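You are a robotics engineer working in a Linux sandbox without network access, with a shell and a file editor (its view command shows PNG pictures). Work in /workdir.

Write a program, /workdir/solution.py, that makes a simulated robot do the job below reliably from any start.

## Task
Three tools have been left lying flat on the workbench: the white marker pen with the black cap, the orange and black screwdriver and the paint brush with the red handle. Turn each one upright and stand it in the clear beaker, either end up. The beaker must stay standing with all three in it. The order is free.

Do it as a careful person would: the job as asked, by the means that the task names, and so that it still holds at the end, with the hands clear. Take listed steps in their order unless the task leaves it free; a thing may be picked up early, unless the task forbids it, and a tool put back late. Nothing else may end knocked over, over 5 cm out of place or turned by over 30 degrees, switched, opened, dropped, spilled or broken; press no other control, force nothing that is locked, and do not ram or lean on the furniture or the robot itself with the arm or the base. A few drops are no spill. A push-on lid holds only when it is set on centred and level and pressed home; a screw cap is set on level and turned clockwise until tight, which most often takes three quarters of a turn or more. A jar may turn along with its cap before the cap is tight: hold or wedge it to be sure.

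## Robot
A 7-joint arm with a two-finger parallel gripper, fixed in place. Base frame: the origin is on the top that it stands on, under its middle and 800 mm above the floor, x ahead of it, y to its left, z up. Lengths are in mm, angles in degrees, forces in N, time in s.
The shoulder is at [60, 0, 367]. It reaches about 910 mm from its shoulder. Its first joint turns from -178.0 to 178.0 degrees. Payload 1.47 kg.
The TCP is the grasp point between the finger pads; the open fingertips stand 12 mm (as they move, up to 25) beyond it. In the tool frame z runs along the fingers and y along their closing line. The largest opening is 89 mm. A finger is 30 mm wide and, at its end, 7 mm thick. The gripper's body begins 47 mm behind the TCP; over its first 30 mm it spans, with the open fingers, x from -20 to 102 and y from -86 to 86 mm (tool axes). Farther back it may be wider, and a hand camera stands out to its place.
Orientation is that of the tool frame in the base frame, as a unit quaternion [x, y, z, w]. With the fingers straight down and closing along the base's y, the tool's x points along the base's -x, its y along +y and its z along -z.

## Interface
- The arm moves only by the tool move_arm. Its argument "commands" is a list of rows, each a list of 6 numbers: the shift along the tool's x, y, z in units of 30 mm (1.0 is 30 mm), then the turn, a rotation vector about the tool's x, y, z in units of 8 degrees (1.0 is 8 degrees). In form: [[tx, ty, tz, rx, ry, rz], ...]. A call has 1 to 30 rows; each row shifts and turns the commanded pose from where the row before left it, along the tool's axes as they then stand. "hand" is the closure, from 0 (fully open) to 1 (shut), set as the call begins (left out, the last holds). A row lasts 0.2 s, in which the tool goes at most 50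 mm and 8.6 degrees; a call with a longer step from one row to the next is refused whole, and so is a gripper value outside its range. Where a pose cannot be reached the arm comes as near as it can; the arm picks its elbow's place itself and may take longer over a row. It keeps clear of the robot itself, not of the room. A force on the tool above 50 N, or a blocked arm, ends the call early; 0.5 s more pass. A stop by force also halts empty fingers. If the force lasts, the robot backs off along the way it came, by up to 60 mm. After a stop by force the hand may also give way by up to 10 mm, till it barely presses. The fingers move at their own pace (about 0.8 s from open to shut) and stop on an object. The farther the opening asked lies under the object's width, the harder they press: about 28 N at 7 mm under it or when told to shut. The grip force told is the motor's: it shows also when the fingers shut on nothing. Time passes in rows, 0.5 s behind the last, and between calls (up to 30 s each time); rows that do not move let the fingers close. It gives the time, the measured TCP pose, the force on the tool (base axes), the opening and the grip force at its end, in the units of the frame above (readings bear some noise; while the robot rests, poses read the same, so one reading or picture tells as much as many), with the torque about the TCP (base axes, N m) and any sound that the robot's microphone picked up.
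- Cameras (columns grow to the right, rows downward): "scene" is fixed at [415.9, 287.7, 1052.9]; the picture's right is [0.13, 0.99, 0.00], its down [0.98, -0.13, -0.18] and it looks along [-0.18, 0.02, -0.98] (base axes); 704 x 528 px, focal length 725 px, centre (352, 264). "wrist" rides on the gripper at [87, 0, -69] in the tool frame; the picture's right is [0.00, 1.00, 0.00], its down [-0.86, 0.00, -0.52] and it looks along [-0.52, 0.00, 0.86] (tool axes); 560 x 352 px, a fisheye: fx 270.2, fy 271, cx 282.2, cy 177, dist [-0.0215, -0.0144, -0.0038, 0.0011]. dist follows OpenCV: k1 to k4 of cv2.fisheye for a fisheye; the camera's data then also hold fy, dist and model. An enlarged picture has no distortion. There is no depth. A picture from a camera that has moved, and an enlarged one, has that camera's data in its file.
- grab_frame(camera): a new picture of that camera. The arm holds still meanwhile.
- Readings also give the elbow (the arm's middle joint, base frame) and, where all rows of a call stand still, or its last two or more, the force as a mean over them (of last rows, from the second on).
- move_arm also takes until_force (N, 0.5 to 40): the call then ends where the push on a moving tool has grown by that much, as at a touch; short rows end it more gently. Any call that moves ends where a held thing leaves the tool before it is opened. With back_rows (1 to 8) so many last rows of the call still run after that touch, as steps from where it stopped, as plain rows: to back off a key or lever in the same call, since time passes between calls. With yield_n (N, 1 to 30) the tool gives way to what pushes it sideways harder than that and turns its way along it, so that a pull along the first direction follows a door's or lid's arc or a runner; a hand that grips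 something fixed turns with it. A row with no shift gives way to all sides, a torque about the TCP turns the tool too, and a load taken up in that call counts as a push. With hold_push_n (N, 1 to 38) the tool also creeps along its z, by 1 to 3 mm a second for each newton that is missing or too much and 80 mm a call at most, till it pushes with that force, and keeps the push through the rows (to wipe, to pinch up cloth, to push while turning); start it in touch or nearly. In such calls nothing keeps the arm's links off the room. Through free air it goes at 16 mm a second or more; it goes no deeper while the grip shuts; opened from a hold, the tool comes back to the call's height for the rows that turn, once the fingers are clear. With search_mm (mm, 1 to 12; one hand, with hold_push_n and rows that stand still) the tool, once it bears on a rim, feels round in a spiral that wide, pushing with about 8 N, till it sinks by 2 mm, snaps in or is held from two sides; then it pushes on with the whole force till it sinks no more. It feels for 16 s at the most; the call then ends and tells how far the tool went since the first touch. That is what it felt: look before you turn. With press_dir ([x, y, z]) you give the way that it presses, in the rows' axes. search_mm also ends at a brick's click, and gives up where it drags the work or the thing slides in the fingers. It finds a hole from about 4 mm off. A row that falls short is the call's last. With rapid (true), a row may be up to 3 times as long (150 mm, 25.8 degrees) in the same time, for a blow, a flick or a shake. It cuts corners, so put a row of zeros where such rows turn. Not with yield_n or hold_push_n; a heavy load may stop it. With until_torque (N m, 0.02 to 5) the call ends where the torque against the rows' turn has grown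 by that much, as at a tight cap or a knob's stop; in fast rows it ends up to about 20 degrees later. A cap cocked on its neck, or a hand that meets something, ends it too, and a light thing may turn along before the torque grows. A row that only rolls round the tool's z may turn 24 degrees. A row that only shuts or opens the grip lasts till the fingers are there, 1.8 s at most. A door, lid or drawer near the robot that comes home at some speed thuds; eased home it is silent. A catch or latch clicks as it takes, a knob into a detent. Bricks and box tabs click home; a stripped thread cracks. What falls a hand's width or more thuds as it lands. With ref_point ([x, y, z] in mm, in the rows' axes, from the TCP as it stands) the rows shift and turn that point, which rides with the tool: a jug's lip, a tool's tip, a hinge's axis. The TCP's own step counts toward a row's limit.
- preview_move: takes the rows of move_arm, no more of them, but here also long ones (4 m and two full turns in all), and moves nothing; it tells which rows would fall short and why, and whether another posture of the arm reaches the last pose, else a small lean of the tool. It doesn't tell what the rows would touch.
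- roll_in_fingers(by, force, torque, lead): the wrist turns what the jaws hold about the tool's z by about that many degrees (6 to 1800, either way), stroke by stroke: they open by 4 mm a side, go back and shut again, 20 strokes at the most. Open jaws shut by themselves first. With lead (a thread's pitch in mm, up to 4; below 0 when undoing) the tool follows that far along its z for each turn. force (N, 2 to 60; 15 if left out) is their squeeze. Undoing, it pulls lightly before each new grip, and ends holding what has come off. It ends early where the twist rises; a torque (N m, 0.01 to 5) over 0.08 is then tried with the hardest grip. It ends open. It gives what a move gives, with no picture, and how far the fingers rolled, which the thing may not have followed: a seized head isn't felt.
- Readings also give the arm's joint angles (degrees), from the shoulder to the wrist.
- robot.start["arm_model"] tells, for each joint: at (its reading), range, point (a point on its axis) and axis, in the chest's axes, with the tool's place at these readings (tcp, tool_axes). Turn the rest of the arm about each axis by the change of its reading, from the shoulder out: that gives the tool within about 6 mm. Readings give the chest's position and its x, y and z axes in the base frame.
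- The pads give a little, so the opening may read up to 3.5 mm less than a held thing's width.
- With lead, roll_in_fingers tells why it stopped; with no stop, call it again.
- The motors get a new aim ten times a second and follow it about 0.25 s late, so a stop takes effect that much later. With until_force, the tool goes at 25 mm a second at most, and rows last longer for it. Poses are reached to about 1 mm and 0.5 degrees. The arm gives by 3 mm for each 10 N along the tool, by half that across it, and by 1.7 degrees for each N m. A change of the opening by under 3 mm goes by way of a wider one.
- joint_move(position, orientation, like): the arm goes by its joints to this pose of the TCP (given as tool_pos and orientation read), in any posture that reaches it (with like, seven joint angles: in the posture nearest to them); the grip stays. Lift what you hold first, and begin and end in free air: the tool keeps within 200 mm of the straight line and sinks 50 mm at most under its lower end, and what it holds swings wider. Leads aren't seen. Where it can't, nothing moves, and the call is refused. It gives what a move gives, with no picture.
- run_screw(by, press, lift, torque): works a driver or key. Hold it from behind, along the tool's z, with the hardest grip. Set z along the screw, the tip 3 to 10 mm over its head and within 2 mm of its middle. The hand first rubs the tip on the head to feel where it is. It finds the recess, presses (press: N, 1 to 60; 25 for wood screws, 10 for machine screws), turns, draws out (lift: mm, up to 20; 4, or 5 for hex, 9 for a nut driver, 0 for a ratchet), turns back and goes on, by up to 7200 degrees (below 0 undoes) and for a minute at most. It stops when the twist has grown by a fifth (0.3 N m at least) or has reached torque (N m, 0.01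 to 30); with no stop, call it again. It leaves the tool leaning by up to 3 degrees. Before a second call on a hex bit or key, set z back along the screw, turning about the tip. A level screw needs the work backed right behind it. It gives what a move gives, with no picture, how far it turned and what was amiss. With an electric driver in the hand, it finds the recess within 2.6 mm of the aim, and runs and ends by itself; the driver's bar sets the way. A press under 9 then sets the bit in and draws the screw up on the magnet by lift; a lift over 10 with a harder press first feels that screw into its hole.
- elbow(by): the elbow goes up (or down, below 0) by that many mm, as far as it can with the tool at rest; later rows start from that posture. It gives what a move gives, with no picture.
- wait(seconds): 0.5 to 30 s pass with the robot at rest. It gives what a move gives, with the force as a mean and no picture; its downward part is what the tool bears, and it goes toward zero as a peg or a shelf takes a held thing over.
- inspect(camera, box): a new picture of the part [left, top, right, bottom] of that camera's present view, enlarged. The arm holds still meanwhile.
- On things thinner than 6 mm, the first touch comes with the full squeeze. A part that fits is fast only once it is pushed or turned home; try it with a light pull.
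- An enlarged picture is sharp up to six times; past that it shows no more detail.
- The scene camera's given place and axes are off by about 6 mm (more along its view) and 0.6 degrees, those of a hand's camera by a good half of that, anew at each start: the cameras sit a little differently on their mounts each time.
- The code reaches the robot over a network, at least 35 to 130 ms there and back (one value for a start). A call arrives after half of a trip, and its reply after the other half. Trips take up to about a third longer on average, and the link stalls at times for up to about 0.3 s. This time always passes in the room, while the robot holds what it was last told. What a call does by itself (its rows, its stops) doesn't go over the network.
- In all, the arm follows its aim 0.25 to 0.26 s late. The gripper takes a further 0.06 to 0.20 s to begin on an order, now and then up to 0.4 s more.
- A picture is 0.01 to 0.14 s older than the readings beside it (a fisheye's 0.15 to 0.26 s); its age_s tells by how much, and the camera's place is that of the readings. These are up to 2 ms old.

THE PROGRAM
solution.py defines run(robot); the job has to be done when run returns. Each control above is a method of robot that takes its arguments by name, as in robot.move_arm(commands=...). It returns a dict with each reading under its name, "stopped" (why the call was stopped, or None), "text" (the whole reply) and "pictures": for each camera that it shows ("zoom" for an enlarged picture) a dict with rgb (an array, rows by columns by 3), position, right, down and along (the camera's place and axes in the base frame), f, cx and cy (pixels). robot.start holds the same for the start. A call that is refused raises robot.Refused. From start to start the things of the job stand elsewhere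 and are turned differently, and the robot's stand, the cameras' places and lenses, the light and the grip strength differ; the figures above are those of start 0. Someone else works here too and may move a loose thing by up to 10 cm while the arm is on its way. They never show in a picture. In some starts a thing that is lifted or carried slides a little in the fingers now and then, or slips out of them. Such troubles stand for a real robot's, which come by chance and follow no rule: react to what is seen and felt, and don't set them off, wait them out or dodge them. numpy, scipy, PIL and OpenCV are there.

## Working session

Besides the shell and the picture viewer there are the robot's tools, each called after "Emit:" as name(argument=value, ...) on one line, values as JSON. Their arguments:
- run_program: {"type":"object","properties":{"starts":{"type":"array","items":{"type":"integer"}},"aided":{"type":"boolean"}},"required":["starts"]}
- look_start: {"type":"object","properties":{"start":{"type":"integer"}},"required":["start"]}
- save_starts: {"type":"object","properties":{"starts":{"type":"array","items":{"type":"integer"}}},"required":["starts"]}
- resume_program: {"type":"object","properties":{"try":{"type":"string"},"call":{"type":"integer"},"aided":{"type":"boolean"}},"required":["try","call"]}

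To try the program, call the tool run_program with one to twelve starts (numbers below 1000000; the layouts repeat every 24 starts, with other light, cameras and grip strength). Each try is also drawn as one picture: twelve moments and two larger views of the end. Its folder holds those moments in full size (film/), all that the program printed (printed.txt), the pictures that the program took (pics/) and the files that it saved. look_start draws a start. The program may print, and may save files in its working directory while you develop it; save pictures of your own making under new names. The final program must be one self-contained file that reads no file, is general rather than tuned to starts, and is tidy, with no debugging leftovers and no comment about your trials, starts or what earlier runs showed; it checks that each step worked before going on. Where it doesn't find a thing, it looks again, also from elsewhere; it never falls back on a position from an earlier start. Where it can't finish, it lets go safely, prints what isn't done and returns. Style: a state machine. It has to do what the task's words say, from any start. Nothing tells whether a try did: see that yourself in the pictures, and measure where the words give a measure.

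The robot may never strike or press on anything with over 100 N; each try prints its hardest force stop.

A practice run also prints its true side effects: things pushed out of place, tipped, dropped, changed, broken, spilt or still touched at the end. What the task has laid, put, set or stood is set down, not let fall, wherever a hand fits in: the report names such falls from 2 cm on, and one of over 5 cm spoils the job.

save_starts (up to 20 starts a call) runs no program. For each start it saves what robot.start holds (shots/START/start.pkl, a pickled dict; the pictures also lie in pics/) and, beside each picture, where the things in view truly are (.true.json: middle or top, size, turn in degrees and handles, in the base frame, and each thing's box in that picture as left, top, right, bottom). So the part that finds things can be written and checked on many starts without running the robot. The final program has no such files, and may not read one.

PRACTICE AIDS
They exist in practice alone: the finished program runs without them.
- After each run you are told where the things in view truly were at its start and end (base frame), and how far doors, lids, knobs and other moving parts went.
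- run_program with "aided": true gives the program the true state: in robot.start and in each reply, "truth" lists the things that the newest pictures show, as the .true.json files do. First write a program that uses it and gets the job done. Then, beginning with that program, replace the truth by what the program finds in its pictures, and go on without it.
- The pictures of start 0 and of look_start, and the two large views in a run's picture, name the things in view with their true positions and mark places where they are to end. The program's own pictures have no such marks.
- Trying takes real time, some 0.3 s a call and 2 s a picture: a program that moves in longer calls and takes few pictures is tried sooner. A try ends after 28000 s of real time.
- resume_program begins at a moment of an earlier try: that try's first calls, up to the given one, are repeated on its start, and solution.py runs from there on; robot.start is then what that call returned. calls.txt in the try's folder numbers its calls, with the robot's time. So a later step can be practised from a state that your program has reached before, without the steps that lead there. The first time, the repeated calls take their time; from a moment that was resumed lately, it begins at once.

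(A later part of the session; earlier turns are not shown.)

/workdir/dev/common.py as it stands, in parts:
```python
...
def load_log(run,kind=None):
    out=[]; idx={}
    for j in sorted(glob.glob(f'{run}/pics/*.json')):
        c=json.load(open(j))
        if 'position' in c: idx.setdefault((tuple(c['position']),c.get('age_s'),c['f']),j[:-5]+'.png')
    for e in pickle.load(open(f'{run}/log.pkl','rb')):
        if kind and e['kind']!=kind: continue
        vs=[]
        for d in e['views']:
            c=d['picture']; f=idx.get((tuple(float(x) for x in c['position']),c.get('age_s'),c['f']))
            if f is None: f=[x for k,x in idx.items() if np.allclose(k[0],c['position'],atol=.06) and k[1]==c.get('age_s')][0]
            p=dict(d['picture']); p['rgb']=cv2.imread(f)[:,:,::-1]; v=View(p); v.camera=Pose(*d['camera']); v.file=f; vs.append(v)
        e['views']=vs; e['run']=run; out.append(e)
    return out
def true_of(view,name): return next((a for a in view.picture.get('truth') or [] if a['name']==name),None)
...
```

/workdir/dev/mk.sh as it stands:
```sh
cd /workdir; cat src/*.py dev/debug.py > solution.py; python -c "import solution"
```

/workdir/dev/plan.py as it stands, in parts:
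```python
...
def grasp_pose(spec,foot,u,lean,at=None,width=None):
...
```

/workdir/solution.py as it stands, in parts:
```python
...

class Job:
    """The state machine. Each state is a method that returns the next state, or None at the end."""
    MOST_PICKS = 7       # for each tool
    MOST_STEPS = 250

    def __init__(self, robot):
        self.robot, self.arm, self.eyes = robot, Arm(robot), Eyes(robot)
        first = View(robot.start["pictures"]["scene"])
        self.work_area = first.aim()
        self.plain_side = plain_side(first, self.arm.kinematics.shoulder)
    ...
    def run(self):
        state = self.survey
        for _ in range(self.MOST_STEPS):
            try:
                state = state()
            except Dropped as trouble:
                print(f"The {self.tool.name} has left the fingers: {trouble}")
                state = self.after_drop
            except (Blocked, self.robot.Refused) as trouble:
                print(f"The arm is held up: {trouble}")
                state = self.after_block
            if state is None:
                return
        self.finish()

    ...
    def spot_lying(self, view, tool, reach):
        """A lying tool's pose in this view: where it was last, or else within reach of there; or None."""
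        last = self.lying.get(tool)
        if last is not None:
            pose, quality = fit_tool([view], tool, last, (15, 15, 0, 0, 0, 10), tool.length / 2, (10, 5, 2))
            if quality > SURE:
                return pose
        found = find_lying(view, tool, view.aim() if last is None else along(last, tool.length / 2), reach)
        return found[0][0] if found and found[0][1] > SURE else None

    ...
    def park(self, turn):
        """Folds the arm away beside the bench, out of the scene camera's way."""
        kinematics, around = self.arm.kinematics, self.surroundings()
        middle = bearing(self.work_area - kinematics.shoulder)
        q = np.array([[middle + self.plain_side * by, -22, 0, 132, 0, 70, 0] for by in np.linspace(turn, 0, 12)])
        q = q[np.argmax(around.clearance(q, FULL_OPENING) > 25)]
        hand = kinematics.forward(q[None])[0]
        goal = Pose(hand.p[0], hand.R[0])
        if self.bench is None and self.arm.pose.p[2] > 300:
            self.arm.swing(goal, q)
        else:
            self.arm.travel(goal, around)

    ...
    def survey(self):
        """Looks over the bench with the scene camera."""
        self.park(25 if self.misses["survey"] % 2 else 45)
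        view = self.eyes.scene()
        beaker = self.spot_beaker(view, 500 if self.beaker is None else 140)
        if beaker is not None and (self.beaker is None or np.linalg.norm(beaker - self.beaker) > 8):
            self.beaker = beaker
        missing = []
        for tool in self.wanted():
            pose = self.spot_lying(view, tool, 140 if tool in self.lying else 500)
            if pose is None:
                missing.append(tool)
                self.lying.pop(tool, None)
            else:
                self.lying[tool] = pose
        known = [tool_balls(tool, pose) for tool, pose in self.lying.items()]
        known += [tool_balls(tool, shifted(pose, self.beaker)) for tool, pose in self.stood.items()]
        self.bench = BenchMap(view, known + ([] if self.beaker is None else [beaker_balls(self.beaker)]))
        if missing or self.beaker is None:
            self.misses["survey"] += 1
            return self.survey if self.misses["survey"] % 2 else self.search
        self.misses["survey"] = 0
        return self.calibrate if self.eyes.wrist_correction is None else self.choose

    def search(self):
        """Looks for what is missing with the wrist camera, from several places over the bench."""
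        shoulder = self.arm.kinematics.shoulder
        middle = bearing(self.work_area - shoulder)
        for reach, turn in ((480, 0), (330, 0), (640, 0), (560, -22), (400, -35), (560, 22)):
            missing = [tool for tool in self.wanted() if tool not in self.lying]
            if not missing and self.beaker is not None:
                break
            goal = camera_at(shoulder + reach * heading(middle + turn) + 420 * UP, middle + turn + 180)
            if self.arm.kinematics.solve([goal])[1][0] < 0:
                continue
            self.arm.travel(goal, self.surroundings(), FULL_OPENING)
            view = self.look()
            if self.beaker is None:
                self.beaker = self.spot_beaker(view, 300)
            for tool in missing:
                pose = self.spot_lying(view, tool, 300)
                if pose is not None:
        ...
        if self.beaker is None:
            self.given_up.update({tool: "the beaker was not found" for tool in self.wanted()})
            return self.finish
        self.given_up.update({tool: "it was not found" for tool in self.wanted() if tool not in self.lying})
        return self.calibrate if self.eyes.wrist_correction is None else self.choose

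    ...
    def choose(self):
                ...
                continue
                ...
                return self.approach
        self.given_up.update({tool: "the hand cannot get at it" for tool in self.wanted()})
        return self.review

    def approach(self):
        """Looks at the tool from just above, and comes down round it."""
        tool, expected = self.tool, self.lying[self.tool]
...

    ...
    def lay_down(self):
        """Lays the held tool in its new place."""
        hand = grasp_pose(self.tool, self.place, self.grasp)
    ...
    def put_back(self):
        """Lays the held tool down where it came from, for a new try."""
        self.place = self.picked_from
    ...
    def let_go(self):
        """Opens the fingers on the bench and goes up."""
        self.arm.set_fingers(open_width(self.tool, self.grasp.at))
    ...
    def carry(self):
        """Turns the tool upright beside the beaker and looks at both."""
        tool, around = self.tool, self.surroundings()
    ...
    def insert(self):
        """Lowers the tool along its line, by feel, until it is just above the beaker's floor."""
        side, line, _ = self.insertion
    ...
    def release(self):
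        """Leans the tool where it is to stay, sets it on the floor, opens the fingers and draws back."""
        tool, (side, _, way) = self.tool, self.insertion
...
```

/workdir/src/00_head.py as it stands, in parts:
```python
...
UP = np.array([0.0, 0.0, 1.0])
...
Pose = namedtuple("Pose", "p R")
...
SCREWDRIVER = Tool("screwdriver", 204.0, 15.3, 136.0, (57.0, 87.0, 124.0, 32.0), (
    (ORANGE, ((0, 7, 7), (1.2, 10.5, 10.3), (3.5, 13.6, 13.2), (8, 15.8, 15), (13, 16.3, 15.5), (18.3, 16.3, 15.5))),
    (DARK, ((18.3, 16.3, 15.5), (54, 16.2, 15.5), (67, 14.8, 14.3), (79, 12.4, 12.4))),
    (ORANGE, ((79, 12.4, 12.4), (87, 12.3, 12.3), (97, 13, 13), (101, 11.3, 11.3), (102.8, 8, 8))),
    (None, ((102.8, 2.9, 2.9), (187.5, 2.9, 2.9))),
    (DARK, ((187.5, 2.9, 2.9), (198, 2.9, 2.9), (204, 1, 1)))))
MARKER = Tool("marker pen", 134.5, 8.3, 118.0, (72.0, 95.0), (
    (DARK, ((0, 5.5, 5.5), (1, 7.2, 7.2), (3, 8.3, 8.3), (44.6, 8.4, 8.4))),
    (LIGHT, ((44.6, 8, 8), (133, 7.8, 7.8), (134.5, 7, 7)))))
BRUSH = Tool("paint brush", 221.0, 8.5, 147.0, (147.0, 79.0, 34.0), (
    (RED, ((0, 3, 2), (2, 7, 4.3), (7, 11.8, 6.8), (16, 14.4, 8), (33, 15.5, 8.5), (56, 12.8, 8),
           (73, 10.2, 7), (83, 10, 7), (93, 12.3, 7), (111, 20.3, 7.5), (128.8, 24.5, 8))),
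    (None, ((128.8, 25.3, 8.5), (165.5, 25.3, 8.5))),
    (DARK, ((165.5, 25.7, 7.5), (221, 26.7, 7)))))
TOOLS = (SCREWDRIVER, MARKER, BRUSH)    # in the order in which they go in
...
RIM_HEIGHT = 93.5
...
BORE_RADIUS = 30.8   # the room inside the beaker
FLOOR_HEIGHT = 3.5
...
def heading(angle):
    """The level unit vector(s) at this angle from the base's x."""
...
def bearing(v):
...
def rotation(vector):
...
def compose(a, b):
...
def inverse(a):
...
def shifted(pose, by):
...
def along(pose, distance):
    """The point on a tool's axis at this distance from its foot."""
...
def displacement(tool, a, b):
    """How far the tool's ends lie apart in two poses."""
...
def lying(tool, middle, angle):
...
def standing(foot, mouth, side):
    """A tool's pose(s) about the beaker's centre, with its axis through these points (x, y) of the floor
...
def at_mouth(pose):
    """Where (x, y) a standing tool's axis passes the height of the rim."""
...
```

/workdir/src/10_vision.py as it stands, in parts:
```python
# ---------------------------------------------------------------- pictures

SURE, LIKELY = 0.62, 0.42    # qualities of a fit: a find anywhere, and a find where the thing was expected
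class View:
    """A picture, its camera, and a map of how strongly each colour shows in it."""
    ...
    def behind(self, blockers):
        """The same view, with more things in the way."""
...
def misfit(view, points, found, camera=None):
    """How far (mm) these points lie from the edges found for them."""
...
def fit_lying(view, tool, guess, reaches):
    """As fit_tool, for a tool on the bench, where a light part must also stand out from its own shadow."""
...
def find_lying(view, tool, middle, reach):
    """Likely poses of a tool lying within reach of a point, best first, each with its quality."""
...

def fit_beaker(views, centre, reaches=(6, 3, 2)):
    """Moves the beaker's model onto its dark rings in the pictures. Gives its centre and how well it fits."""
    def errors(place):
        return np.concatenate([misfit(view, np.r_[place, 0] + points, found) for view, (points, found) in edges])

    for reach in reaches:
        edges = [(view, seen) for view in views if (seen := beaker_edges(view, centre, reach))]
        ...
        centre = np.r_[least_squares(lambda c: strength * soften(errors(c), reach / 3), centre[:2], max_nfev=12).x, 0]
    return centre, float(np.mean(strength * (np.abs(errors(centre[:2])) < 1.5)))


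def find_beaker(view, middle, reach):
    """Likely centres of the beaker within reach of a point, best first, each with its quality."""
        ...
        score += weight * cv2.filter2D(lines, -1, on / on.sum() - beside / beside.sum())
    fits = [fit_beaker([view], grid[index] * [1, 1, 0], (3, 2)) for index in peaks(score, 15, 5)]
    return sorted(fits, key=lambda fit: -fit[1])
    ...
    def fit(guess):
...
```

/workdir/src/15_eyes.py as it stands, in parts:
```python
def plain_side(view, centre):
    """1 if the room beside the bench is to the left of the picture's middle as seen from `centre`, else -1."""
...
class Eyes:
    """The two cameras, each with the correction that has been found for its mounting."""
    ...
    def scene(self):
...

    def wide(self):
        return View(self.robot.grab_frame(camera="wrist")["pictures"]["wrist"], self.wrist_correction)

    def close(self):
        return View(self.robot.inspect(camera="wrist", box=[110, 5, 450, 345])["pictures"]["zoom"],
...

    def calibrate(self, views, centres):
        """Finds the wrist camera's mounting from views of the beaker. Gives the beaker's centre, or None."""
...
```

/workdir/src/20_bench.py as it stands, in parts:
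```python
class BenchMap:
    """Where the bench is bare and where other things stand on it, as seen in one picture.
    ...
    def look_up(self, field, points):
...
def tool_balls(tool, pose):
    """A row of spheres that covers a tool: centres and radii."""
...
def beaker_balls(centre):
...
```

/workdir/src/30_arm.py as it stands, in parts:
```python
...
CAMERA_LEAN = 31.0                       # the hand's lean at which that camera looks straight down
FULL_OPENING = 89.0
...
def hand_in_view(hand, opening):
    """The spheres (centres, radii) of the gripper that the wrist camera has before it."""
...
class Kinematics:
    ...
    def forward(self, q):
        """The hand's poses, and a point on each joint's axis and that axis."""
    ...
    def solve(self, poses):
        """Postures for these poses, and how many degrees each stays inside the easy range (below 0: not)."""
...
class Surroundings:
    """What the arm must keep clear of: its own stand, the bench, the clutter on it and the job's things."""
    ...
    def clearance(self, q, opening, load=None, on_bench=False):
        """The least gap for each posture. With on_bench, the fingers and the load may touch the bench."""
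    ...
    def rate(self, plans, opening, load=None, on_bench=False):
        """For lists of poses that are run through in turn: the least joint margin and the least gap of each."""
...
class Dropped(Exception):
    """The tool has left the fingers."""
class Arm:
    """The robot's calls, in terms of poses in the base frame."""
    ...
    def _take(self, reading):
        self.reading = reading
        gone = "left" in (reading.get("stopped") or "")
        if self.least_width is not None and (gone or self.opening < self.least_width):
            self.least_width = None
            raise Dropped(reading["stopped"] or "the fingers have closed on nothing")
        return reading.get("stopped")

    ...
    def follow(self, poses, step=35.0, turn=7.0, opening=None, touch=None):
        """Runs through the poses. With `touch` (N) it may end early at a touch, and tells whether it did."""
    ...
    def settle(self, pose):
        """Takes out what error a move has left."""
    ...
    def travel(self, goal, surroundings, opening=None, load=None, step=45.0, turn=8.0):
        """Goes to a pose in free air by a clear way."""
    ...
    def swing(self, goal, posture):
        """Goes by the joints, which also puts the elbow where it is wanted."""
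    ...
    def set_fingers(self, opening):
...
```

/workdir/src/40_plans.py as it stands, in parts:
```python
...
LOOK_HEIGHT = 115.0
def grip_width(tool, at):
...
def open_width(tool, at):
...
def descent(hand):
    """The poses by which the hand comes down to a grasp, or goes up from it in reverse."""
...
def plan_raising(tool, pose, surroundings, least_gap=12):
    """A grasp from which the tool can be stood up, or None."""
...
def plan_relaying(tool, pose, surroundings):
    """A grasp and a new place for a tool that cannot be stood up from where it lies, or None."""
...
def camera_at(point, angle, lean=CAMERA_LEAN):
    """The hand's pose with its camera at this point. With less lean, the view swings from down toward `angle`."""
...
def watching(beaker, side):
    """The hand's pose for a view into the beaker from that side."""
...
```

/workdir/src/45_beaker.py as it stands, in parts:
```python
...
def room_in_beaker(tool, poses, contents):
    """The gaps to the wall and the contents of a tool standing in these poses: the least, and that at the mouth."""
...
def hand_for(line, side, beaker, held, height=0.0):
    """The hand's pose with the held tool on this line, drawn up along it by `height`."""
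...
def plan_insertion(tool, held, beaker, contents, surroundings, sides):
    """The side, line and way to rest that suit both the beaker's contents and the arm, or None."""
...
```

```bash
cd /workdir; python - <<'E'
p='src/10_vision.py'; s=open(p).read()
def rep(a,b,n=1):
    global s
    assert s.count(a)>=1,a
    s=s.replace(a,b)
rep('''def fit_beaker(views, centre, reaches=(6, 3, 2)):
    """Moves the beaker's model onto its dark rings in the pictures. Gives its centre and how well it fits."""
    def errors(place):
        return np.concatenate([misfit(view, np.r_[place, 0] + points, found) for view, (points, found) in edges])

''','''def fit_beaker(views, centre, reaches=(6, 3, 2), contents=()):
    """Moves the beaker's model onto its dark rings in the pictures. Gives its centre and how well it fits.

    contents: sets of spheres, about the beaker's centre, that hide parts of it.
    """
    def errors(place):
        return np.concatenate([misfit(view, np.r_[place, 0] + points, found) for view, (points, found) in edges])

    views = [view.behind((centre + points, radii) for points, radii in contents) for view in views]
''')
rep('''    return centre, float(np.mean(strength * (np.abs(errors(centre[:2])) < 1.5)))''','''    return centre, float(strength @ (np.abs(errors(centre[:2])) < 1.5) / max(len(strength), 70))''')
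rep('def find_beaker(view, middle, reach):','def find_beaker(view, middle, reach, contents=()):')
rep('grid[index] * [1, 1, 0], (3, 2))','grid[index] * [1, 1, 0], (3, 2), contents)')
open(p,'w').write(s)

p='src/30_arm.py'; s=open(p).read()
rep('''        gone = "left" in (reading.get("stopped") or "")
        if self.least_width is not None and (gone or self.opening < self.least_width):
            self.least_width = None
            raise Dropped(reading["stopped"] or "the fingers have closed on nothing")
''','''        if self.least_width is not None and self.opening < self.least_width:
            self.least_width = None
            raise Dropped
''')
open(p,'w').write(s)
E
cat > src/50_job.py <<'E'
# ---------------------------------------------------------------- the job

class Job:
    """The state machine. Each state is a method that returns the next state, or None at the end."""
    MOST_PICKS = 8       # for each tool
    MOST_STEPS = 300

    def __init__(self, robot):
        self.robot, self.arm, self.eyes = robot, Arm(robot), Eyes(robot)
        first = View(robot.start["pictures"]["scene"])
        self.work_area = first.aim()
        self.plain_side = plain_side(first, self.arm.kinematics.shoulder)
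        self.bench = self.beaker = None
        self.lying, self.stood = {}, {}    # poses: on the bench, and about the beaker's centre
        self.unseen = set()                # tools that should be in the beaker but did not show there
        self.mistaken = []                 # (tool, pose) where a closer look showed no such tool
        self.given_up = {}
        self.picks, self.misses = Counter(), Counter()
        self.tool = self.grasp = self.place = self.held = self.insertion = self.picked_from = None

    def run(self):
        state, steps = self.survey, 0
        while state is not None:
            steps += 1
            if steps == self.MOST_STEPS:
                state = self.give_up
            try:
                state = state()
            except Dropped:
                print(f"The {self.tool.name} has slipped out of the fingers.")
                self.held = None
                state = self.after_drop
            except (Blocked, self.robot.Refused) as trouble:
                print(f"The arm is held up: {trouble}")
                self.misses["block"] += 1
                state = (self.after_block if self.misses["block"] < 10 else
                         self.give_up if self.misses["block"] < 13 else self.report)

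    # -------- what is where

    def wanted(self):
        return [tool for tool in TOOLS if tool not in self.stood and tool not in self.given_up]

    def contents(self, without=None):
        """Spheres that cover the tools in the beaker."""
        return [tool_balls(tool, shifted(pose, self.beaker)) for tool, pose in self.stood.items() if tool is not without]

    def surroundings(self, without=None):
        things = [tool_balls(tool, pose) for tool, pose in self.lying.items() if tool is not without]
        return Surroundings(self.arm.kinematics, self.bench, self.beaker, things + self.contents())

    def look(self):
        """A steady, enlarged view from the wrist. The held tool's pose in the hand is taken from it."""
        self.arm.rest()
        view, hand = self.eyes.wrist(), self.arm.pose
        blockers = [hand_in_view(hand, self.arm.opening)]
        if self.held is not None:
            pose, quality = find_held(view, self.tool, compose(hand, self.held), inverse(self.held).p[0])
            if quality < LIKELY:
                raise Unsure
            self.held = compose(inverse(hand), pose)
            blockers.append(tool_balls(self.tool, pose))
        return view.behind(blockers)

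    def spot_beaker(self, view, reach):
        """The beaker's centre in this view, within reach of where it was last; or None."""
        contents = [tool_balls(tool, pose) for tool, pose in self.stood.items()]
        fits = find_beaker(view, view.aim() if self.beaker is None else self.beaker, reach, contents)
        if self.beaker is not None:
            centre, quality = fit_beaker([view], self.beaker, (8, 4, 2), contents)
            fits.append((centre, quality + 0.12))
        centre, quality = max(fits, key=lambda fit: fit[1], default=(None, 0))
        return centre if quality > LIKELY else None

    def spot_lying(self, view, tool, reach, skip=()):
        """A lying tool's pose in this view: where it was last, or else within reach of there; or None."""
        last = self.lying.get(tool)
        if last is not None:
            pose, quality = fit_lying(view, tool, last, (10, 5, 2))
            if quality > SURE:
                return pose
        for pose, quality in find_lying(view, tool, view.aim() if last is None else along(last, tool.length / 2), reach):
            if quality > SURE and all(displacement(tool, pose, place) > 20 for other, place in skip if other is tool):
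                return pose
        return None

    def spot_contents(self, views):
        """Brings the poses of the tools in the beaker up to date, the last one first. Gives those not seen."""
        unseen = set()
        for tool, expected in reversed(list(self.stood.items())):
            pose, quality = find_standing([view.behind(self.contents(without=tool)) for view in views],
                                          tool, self.beaker, expected)
            if quality > LIKELY:
                self.stood[tool] = pose
            else:
                unseen.add(tool)
        return unseen

    def park(self, turn):
        """Folds the arm away beside the bench, out of the scene camera's way."""
        kinematics, around = self.arm.kinematics, self.surroundings()
        middle = bearing(self.work_area - kinematics.shoulder)
        q = np.array([[middle + self.plain_side * by, -22, 0, 132, 0, 70, 0] for by in np.linspace(turn, 0, 12)])
        q = q[np.argmax(around.clearance(q, FULL_OPENING) > 25)]
        hand = kinematics.forward(q[None])[0]
        goal = Pose(hand.p[0], hand.R[0])
        if self.bench is None and self.arm.pose.p[2] > 300:
            self.arm.swing(goal, q)
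        else:
            self.arm.travel(goal, around)

    # -------- states: finding things

    def survey(self):
        """Looks over the bench with the scene camera."""
        self.park(25 if self.misses["survey"] % 2 else 45)
        view = self.eyes.scene()
        beaker = self.spot_beaker(view, 500 if self.beaker is None else 160)
        if beaker is not None and (self.beaker is None or np.linalg.norm(beaker - self.beaker) > 8):
            self.beaker = beaker
        for tool in self.wanted() + list(self.unseen):
            pose = self.spot_lying(view, tool, 500, self.mistaken)
            self.lying.pop(tool, None)
            if pose is not None:
                self.lying[tool] = pose
                self.stood.pop(tool, None)
                self.unseen.discard(tool)
        known = [tool_balls(tool, pose) for tool, pose in self.lying.items()] + self.contents()
        self.bench = BenchMap(view, known + ([] if self.beaker is None else [beaker_balls(self.beaker)]))
        if self.beaker is None or any(tool not in self.lying for tool in self.wanted()):
            self.misses["survey"] += 1
            return self.survey if self.misses["survey"] % 2 else self.search
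        self.misses["survey"] = 0
        return self.choose

    def search(self):
        """Looks for what is missing with the wrist camera, from several places over the bench."""
        shoulder = self.arm.kinematics.shoulder
        middle = bearing(self.work_area - shoulder)
        for reach, turn in ((480, 0), (330, 0), (640, 0), (560, -22), (400, -35), (560, 22), (400, 35)):
            missing = [tool for tool in self.wanted() if tool not in self.lying]
            if not missing and self.beaker is not None:
                break
            goal = camera_at(shoulder + reach * heading(middle + turn) + 420 * UP, middle + turn + 180)
            if self.arm.kinematics.solve([goal])[1][0] < 0:
                continue
            self.arm.travel(goal, self.surroundings(), FULL_OPENING)
            view = self.look()
            if self.beaker is None:
                self.beaker = self.spot_beaker(view, 300)
            for tool in missing:
                pose = self.spot_lying(view, tool, 300)
                if pose is not None:
                    self.lying[tool] = pose
        for tool in self.wanted():
            if self.beaker is None or tool not in self.lying:
                self.given_up[tool] = "the beaker was not found" if self.beaker is None else "it was not found"
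        return self.choose

    def calibrate(self):
        """Looks at the beaker from several headings, which shows how both cameras sit."""
        middle = bearing(self.beaker - self.arm.kinematics.shoulder)
        views, centres, seen_at = [], [], self.beaker
        for turn, lean in ((90, CAMERA_LEAN), (180, -10), (270, CAMERA_LEAN)):
            back = np.tan(np.radians(CAMERA_LEAN - lean)) * 170 * heading(middle + turn)
            goal = camera_at(self.beaker + (RIM_HEIGHT + 180) * UP - back, middle + turn, lean)
            if self.arm.kinematics.solve([goal])[1][0] < 0:
                continue
            self.arm.travel(goal, self.surroundings(), FULL_OPENING)
            view = self.look()
            centre = self.spot_beaker(view, 140)
            if centre is not None:
                views.append(view)
                centres.append(centre)
                self.beaker = centre
        centre = self.eyes.calibrate(views, centres) if len(views) > 1 else None
        if centre is None:
            self.misses["calibrate"] += 1
            self.beaker = self.beaker if views else None
        else:
            self.beaker = centre
            if np.linalg.norm(centre - seen_at) < 35:
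                self.eyes.scene_shift += centre - seen_at
        return self.survey

    # -------- states: picking up

    def choose(self):
        """Picks the next tool and its grasp: to stand it up from where it lies, or first to lay it elsewhere."""
        if self.wanted() and self.eyes.wrist_correction is None and self.misses["calibrate"] < 4:
            return self.calibrate
        for tool in self.wanted():
            if self.picks[tool] >= self.MOST_PICKS:
                self.given_up[tool] = "too many attempts failed"
                continue
            around, pose = self.surroundings(without=tool), self.lying[tool]
            grasp, place = plan_raising(tool, pose, around), None
            if grasp is None:
                grasp, place = plan_relaying(tool, pose, around) or (plan_raising(tool, pose, around, 0), None)
            if grasp is not None:
                self.tool, self.grasp, self.place = tool, grasp, place
                return self.approach
        self.given_up.update({tool: "the hand cannot get at it" for tool in self.wanted()})
        return self.finish

    def approach(self):
        """Looks at the tool from just above, and comes down round it."""
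        tool, expected = self.tool, self.lying[self.tool]
        self.picks[tool] += 0.25
        above = descent(grasp_pose(tool, expected, self.grasp))[0]
        self.arm.travel(above, self.surroundings(), open_width(tool, self.grasp.at))
        pose = self.spot_lying(self.look(), tool, 130)
        if pose is None:
            self.mistaken.append((tool, self.lying.pop(tool)))
            return self.survey
        self.lying[tool] = pose
        if displacement(tool, expected, pose) > 9:
            return self.choose
        hand = grasp_pose(tool, pose, self.grasp)
        self.arm.follow(descent(hand)[1:2])
        touched = self.arm.follow([shifted(hand, 2 * UP)], 5, touch=6)
        seen = None if touched else self.spot_lying(self.look(), tool, 110)
        if seen is None or displacement(tool, pose, seen) > 6:
            self.arm.follow([shifted(self.arm.pose, LOOK_HEIGHT * UP)])
            return self.survey
        self.lying[tool] = seen
        return self.grip

    def grip(self):
        """Closes the fingers, makes sure of the tool's width and lifts it."""
        tool, grasp, pose = self.tool, self.grasp, self.lying[self.tool]
        self.picks[tool] += 0.75
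        hand, self.picked_from = grasp_pose(tool, pose, grasp), pose
        self.arm.settle(hand)
        self.arm.set_fingers(0)
        if not -4 < self.arm.opening - grip_width(tool, grasp.at) < 5:
            return self.let_go
        self.arm.least_width = 0.6 * self.arm.opening
        self.held = compose(inverse(hand), Pose(pose.p, rotation(pose.R[:, 0] * grasp.roll) @ pose.R))
        del self.lying[tool]
        self.arm.follow([shifted(hand, 12 * UP)], 6)
        self.arm.follow([shifted(hand, 80 * UP)], 18)
        if self.place is not None:
            return self.lay_down
        self.look()
        return self.carry

    def lay_down(self):
        """Lays the held tool in its new place."""
        hand = grasp_pose(self.tool, self.place, self.grasp)
        load = tool_balls(self.tool, self.held)
        self.arm.travel(shifted(hand, 80 * UP), self.surroundings(), load=load, step=30, turn=6)
        self.arm.follow([shifted(hand, 45 * UP)], 15)
        if not self.arm.follow([shifted(hand, 8 * UP)], 5, touch=7):
            self.arm.follow([shifted(hand, -UP)], 2, touch=4)
        self.lying[self.tool] = self.place
        return self.let_go

    def put_back(self):
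        """Lays the held tool down where it came from, for a new try."""
        self.place = self.picked_from
        return self.lay_down

    def let_go(self):
        """Opens the fingers on the bench and goes up."""
        self.held = None
        self.arm.set_fingers(open_width(self.tool, self.grasp.at))
        self.arm.follow([shifted(self.arm.pose, 25 * UP)], 8)
        self.arm.follow([shifted(self.arm.pose, 95 * UP)])
        return self.survey

    # -------- states: standing a tool in the beaker

    def carry(self):
        """Turns the tool upright beside the beaker and looks at both."""
        tool, around = self.tool, self.surroundings()
        plan = plan_insertion(tool, self.held, self.beaker, self.stood, around, np.arange(0, 360, 15.0))
        if plan is None:
            return self.put_back
        spots = [75 * heading(plan.side) + by * heading(plan.side + 90) for by in (-62, 62)]
        goals = [hand_for(np.tile(spot[:2], 2), plan.side, self.beaker, self.held, 108) for spot in spots]
        margin, gap = around.rate([[goal] for goal in goals], self.arm.opening)
        room = self.bench.look_up(self.bench.room, self.beaker + np.array(spots))
        goal = goals[np.argmax(np.minimum(margin, 12) + np.minimum(gap, 20) + np.minimum(room, 40) / 3)]
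        self.arm.travel(goal, around, load=tool_balls(tool, self.held), step=30, turn=6)
        view = self.look()
        beaker = self.spot_beaker(view, 130)
        if beaker is None:
            return self.put_back
        moved, self.beaker = np.linalg.norm(beaker - self.beaker), beaker
        if moved > 15:
            return self.carry
        self.spot_contents([view])
        sides = plan.side + np.arange(-30, 31, 7.5)
        self.insertion = plan_insertion(tool, self.held, beaker, self.stood, self.surroundings(), sides)
        return self.withdraw if self.insertion is None else self.aim

    def on_line(self, height):
        """The hand's pose with the tool on its line of entry, its foot this high above the beaker's floor."""
        return hand_for(self.insertion.line, self.insertion.side, self.beaker, self.held, height)

    def aim(self):
        """Brings the tool over the beaker's mouth and makes sure that the beaker is still there."""
        self.arm.follow([shifted(self.on_line(112), 45 * heading(self.insertion.side)), self.on_line(112)], 12, 4)
        beaker = self.spot_beaker(self.look(), 130)
        if beaker is None or np.linalg.norm(beaker - self.beaker) > 5:
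            return self.withdraw
        self.arm.settle(self.on_line(102))
        return self.insert

    def insert(self):
        """Lowers the tool along its line, by feel, until it is just above the beaker's floor."""
        for height, step in ((72, 2.0), (6, 3.5)):
            goal = self.on_line(height)
            if self.arm.follow([goal], step, touch=2.5) and self.arm.follow([goal], 1.5, touch=2.5):
                break
        beaker = self.spot_beaker(self.look(), 130)
        pose = compose(self.arm.pose, self.held)
        if beaker is None or np.linalg.norm(at_mouth(pose) - beaker[:2]) > BORE_RADIUS or pose.p[2] > FLOOR_HEIGHT + 14:
            print(f"The {self.tool.name} has not reached the beaker's floor.")
            return self.withdraw
        self.beaker = beaker
        return self.release

    def withdraw(self):
        """Draws the tool out of the beaker and away from it, for a new try."""
        pose = compose(self.arm.pose, self.held)
        self.arm.follow([shifted(self.arm.pose, max(116 - pose.p[2], 1) * pose.R[:, 0])], 6)
        self.arm.follow([shifted(self.arm.pose, 60 * heading(bearing(pose.R[:, 2])))], 15)
        self.misses[self.tool] += 1
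        return self.carry if self.misses[self.tool] % 3 else self.put_back

    def release(self):
        """Leans the tool where it is to stay, sets it on the floor, opens the fingers and draws back."""
        tool, (side, _, way) = self.tool, self.insertion
        self.arm.follow([hand_for(line, side, self.beaker, self.held, 5) for line in way], 3, 1.5)
        rest = hand_for(way[-1], side, self.beaker, self.held)
        self.arm.follow([shifted(rest, -5 * UP)], 1.0, touch=2)
        self.stood[tool] = shifted(compose(self.arm.pose, self.held), -self.beaker)
        self.held = None
        self.arm.set_fingers(grip_width(tool, tool.grip) + (22 if tool is BRUSH else 10))
        self.arm.follow([shifted(self.arm.pose, 35 * heading(side) + 6 * UP)], 6)
        self.arm.follow([shifted(self.arm.pose, 55 * heading(side) + 15 * UP)], 20)
        return self.check

    def check(self):
        """Looks into the beaker from two sides or more, till all that should be in it has shown."""
        views, self.unseen = [], set(self.stood)
        for turn in (-40, 40, -100, 100, 0, -70, 70, 180):
            goal = watching(self.beaker, self.insertion.side + turn)
            (margin,), (gap,) = self.surroundings().rate([[goal]], FULL_OPENING)
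            if margin < 2 or gap < 10:
                continue
            self.arm.travel(goal, self.surroundings(), FULL_OPENING)
            view = self.look()
            beaker = self.spot_beaker(view, 130)
            if beaker is None:
                continue
            views = views + [view] if np.linalg.norm(beaker - self.beaker) < 8 else [view]
            self.beaker = fit_beaker(views, beaker, (3, 2))[0]
            if len(views) > 1:
                self.unseen = self.spot_contents(views)
                if not self.unseen or len(views) > 3:
                    break
        return self.survey

    # -------- states: trouble, and the end

    def after_drop(self):
        """Draws the empty hand back. A tool lost over the beaker is looked for in it first."""
        hand = self.arm.pose
        self.arm.set_fingers(open_width(self.tool, self.grasp.at))
        if self.insertion is not None and np.linalg.norm(hand.p[:2] - self.beaker[:2]) < 70:
            side, line, _ = self.insertion
            self.stood[self.tool] = standing(line[:2], line[2:], side)
            self.arm.follow([shifted(hand, 90 * heading(side) + 20 * UP)], 8)
            return self.check
        self.arm.follow([shifted(hand, max(130 - hand.p[2], 1) * UP)], 12)
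        return self.survey

    def after_block(self):
        """Goes up, clear of whatever was in the way."""
        self.arm.rest()
        lowest = self.arm.pose.p[2] if self.held is None else compose(self.arm.pose, self.held).p[2]
        self.arm.follow([shifted(self.arm.pose, np.clip(150 - lowest, 25, 130) * UP)], 10)
        return self.survey if self.held is None else self.put_back

    def give_up(self):
        """Lays down what is still in the hand, right below it."""
        self.given_up.update({tool: "too much went wrong" for tool in self.wanted()})
        if self.held is None:
            return self.finish
        pose = compose(self.arm.pose, self.held)
        below = lying(self.tool, self.arm.pose.p, bearing(self.arm.pose.R[:, 1]) - 90 + 180 * self.grasp.flipped)
        hand = grasp_pose(self.tool, below, self.grasp)
        self.arm.follow([Pose(self.arm.pose.p, hand.R)], 15, 4)
        self.arm.follow([hand], 5, touch=6)
        return self.let_go

    def finish(self):
        self.park(45)
        return self.report

    def report(self):
        for tool in TOOLS:
            if tool in self.unseen:
                print(f"The {tool.name} was put in the beaker, but the last look did not show it there.")
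            elif tool not in self.stood:
                print(f"Not done: the {tool.name} is not in the beaker; {self.given_up.get(tool, 'the arm is stuck')}.")


def run(robot):
    Job(robot).run()
E
python - <<'E'
def rep(a,b,n=1):
    global s
    assert s.count(a)>=1,a
    s=s.replace(a,b)
p='/workdir/src/15_eyes.py'; s=open(p).read()
a=s.index('    def wide(self)'); b=s.index('    def close(self)')
s=s[:a]+s[b:].replace('def close(self)','def wrist(self)')
open(p,'w').write(s)
p='/workdir/src/50_job.py'; s=open(p).read()
rep('''class Job:''','''class Unsure(Exception):
    """The wrist camera does not show how the tool sits in the fingers."""


class Job:''')
rep('''            except (Blocked, self''','''            except Unsure:
                print(f"The {self.tool.name} does not sit in the fingers as it should.")
                state = self.after_block
            except (Blocked, self''')
rep('''        pose = compose(self.arm.pose, self.held)
        below =''','''        below =''')
open(p,'w').write(s)
E
cat > dev/debug.py <<'E'


# ================= development wrapper =================
import pickle as _pk, time as _time
np.set_printoptions(linewidth=200,suppress=True,precision=1)
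_TN={'screwdriver':'cross screwdriver','marker pen':'marker pen','paint brush':'grease brush'}
_LOG=[]; _S={'truth':None,'n':0,'job':None}
class _Spy:
    def __init__(s,robot): s._r=robot; s.start=robot.start; s.Refused=robot.Refused
    def __getattr__(s,name):
        f=getattr(s._r,name)
        def call(**kw):
            r=f(**kw); _S['n']+=1
            if r.get('truth') is not None: _S['truth']=r['truth']
            if r.get('stopped'): _P('      [stop] #%d'%_S['n'],name,r['stopped'][:60] if 'as much as' in r['stopped'] else r['stopped'],'F',r.get('force'),'z',r['tool_pos'][2],'w',r['gripper_width'])
            if 'hear' in r.get('text','') or 'sound' in r.get('text',''): _P('      [sound]',[l for l in r['text'].split('\n') if 'sound' in l or 'hear' in l])
            for p in r.get('pictures',{}).values(): p['truth']=r.get('truth'); p['n']=_S['n']
            return r
        return call
_F=[]
def _P(*a):
    if not _F: _F.append(open('trace.txt','w'))
    print(*a,file=_F[0],flush=True)
_print=print
def print(*a,**k):
    _print(*a,**k)
    if 'file' not in k: _P('!!!!',*a)
def _true(view,name):
    return next((a for a in view.picture.get('truth') or [] if a['name']==name),None)
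def _terr(view,tool,pose):
    t=_true(view,_TN[tool.name])
    if t is None: return ''
    c=along(pose,{MARKER:75.5,SCREWDRIVER:104,BRUSH:114}[tool]); tilt=np.degrees(np.arcsin(np.clip(pose.R[2,0],-1,1)))
    return 'err %s tilt %.1f (true %s)'%(c-np.array(t['centre']),tilt,t['tilt']-90 if tool is MARKER else t['tilt'])
def _slim(v): return dict(picture={k:x for k,x in v.picture.items() if k!='rgb'},camera=tuple(v.camera),blockers=v.blockers)
_ST=[]
def _wrap_state(name):
    f=getattr(Job,name)
    def g(self):
        _ST.append(name)
        _P('%5.0f #%d == %s'%(self.arm.reading['t'],_S['n'],name), self.tool.name if self.tool else '', (tuple(self.grasp),'RELAY' if self.place is not None else '') if name=='approach' else (self.insertion.side,self.insertion.line,self.insertion.way[-1],'room',room_in_beaker(self.tool,standing(self.insertion.line[:2],self.insertion.line[2:],self.insertion.side),self.stood)[0].round(1)) if name=='aim' else '')
        return f(self)
    setattr(Job,name,g)
for _n in 'survey search calibrate choose approach grip lay_down put_back let_go carry aim insert withdraw release check after_drop after_block give_up finish report'.split():
    if hasattr(Job,_n): _wrap_state(_n)
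_Q=[]
def _keep(name):
    f=globals()[name]
    def g(*a,**k):
        r=f(*a,**k); _Q.append(r[1]); return r
    globals()[name]=g
_keep('fit_lying'); _keep('fit_beaker')
def _qs():
    s='q %.2f/%d last %.2f'%(max(_Q) if _Q else -1,len(_Q),_Q[-1] if _Q else -1); _Q.clear(); return s
_sb=Job.spot_beaker
def _spot_beaker(self,view,reach):
    _Q.clear(); prior=self.beaker; r=_sb(self,view,reach); t=_true(view,'lab beaker')
    _P('      beaker',r if r is None else r[:2],_qs(),'' if t is None or r is None else 'err %s'%(r[:2]-t['centre'][:2]-2*heading(float(t['yaw']))[:2]))
    _LOG.append(dict(kind='beaker',views=[_slim(view)],prior=prior,result=r,stood={t.name:tuple(p) for t,p in self.stood.items()})); return r
Job.spot_beaker=_spot_beaker
_sl=Job.spot_lying
def _spot_lying(self,view,tool,*a):
    _Q.clear(); prior=self.lying.get(tool); r=_sl(self,view,tool,*a)
    _P('      lying',tool.name,None if r is None else (r.p[:2],round(float(bearing(r.R[:,0])))),_qs(),'' if r is None else _terr(view,tool,r))
    _LOG.append(dict(kind='lying',tool=tool.name,views=[_slim(view)],prior=prior and tuple(prior),result=r and tuple(r))); return r
Job.spot_lying=_spot_lying
_fh=find_held
def find_held(view,tool,prior,grip):
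    pose,q=_fh(view,tool,prior,grip); d=compose(inverse(prior),pose)
    _P('      held q %.2f'%q,'grip %.0f'%grip,'foot moved',d.p,'turn',Rotation.from_matrix(d.R).as_rotvec(degrees=True),_terr(view,tool,pose))
    _LOG.append(dict(kind='held',tool=tool.name,views=[_slim(view)],prior=tuple(prior),result=tuple(pose),grip=grip)); return pose,q
_fs=find_standing
def find_standing(views,tool,beaker,expected):
    pose,q=_fs(views,tool,beaker,expected)
    _P('      standing',tool.name,'q %.2f'%q,'foot',pose.p,'mouth',at_mouth(pose),'was',expected.p[:2],at_mouth(expected),_terr(views[-1],tool,shifted(pose,beaker)))
    _LOG.append(dict(kind='standing',tool=tool.name,views=[_slim(v) for v in views],beaker=beaker,prior=tuple(expected),result=tuple(pose))); return pose,q
_ec=Eyes.calibrate
def _calibrate(self,views,centres):
    r=_ec(self,views,centres); t=_true(views[-1],'lab beaker')
    _P('      calibrated',r,None if r is None else (self.wrist_correction.p,np.round(Rotation.from_matrix(self.wrist_correction.R).as_rotvec(degrees=True),2).tolist()),'' if t is None or r is None else 'err %s'%(r[:2]-t['centre'][:2]-2*heading(float(t['yaw']))[:2]))
    _LOG.append(dict(kind='calibrate',views=[_slim(v) for v in views],centres=centres,result=r)); return r
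Eyes.calibrate=_calibrate
def run(robot):
    try: Job(_Spy(robot)).run()
    finally:
        _pk.dump(_LOG,open('log.pkl','wb')); _print(dict(Counter(_ST)),_S['n'],'calls')
E
sed -i "s/v.camera=Pose(\*d\['camera'\]);/v.camera=Pose(*d['camera']); v.blockers=d.get('blockers',[]);/" dev/common.py
sh dev/mk.sh; python - <<'E'
exec(open('/workdir/dev/common.py').read())
C=pickle.load(open('dev/corr.pkl','rb'))
for run in C:
    for e in load_log(run,'calibrate'):
        ey=Eyes(None); r=ey.calibrate(e['views'],e['centres']); t=true_of(e['views'][0],'lab beaker')
        print(r[:2]-t['centre'][:2]-2*heading(float(t['yaw']))[:2],ey.wrist_correction.p,Rotation.from_matrix(ey.wrist_correction.R).as_rotvec(degrees=True),C[run])
E
```

```text
[-0.7  -1.44] [-0.17 -0.38 -1.05] [-0.06 -0.36 -0.06] [ 0.1  -0.83 -0.61 -0.14 -0.42 -0.01]
[-0.23 -0.41] [-0.86  1.08 -8.44] [-0.24  0.15 -0.39] [-1.42  1.5  -9.2  -0.13  0.27 -0.07]
[-0.42  0.31] [ 2.63 -2.55  0.02] [0.01 0.1  0.22] [ 2.72 -3.07  0.06 -0.08  0.07  0.11]
[-1.95 -0.58] [ 0.68  0.8  -1.5 ] [-0.21  0.15  0.2 ] [ 0.46  0.57 -1.48 -0.26  0.24 -0.09]
```

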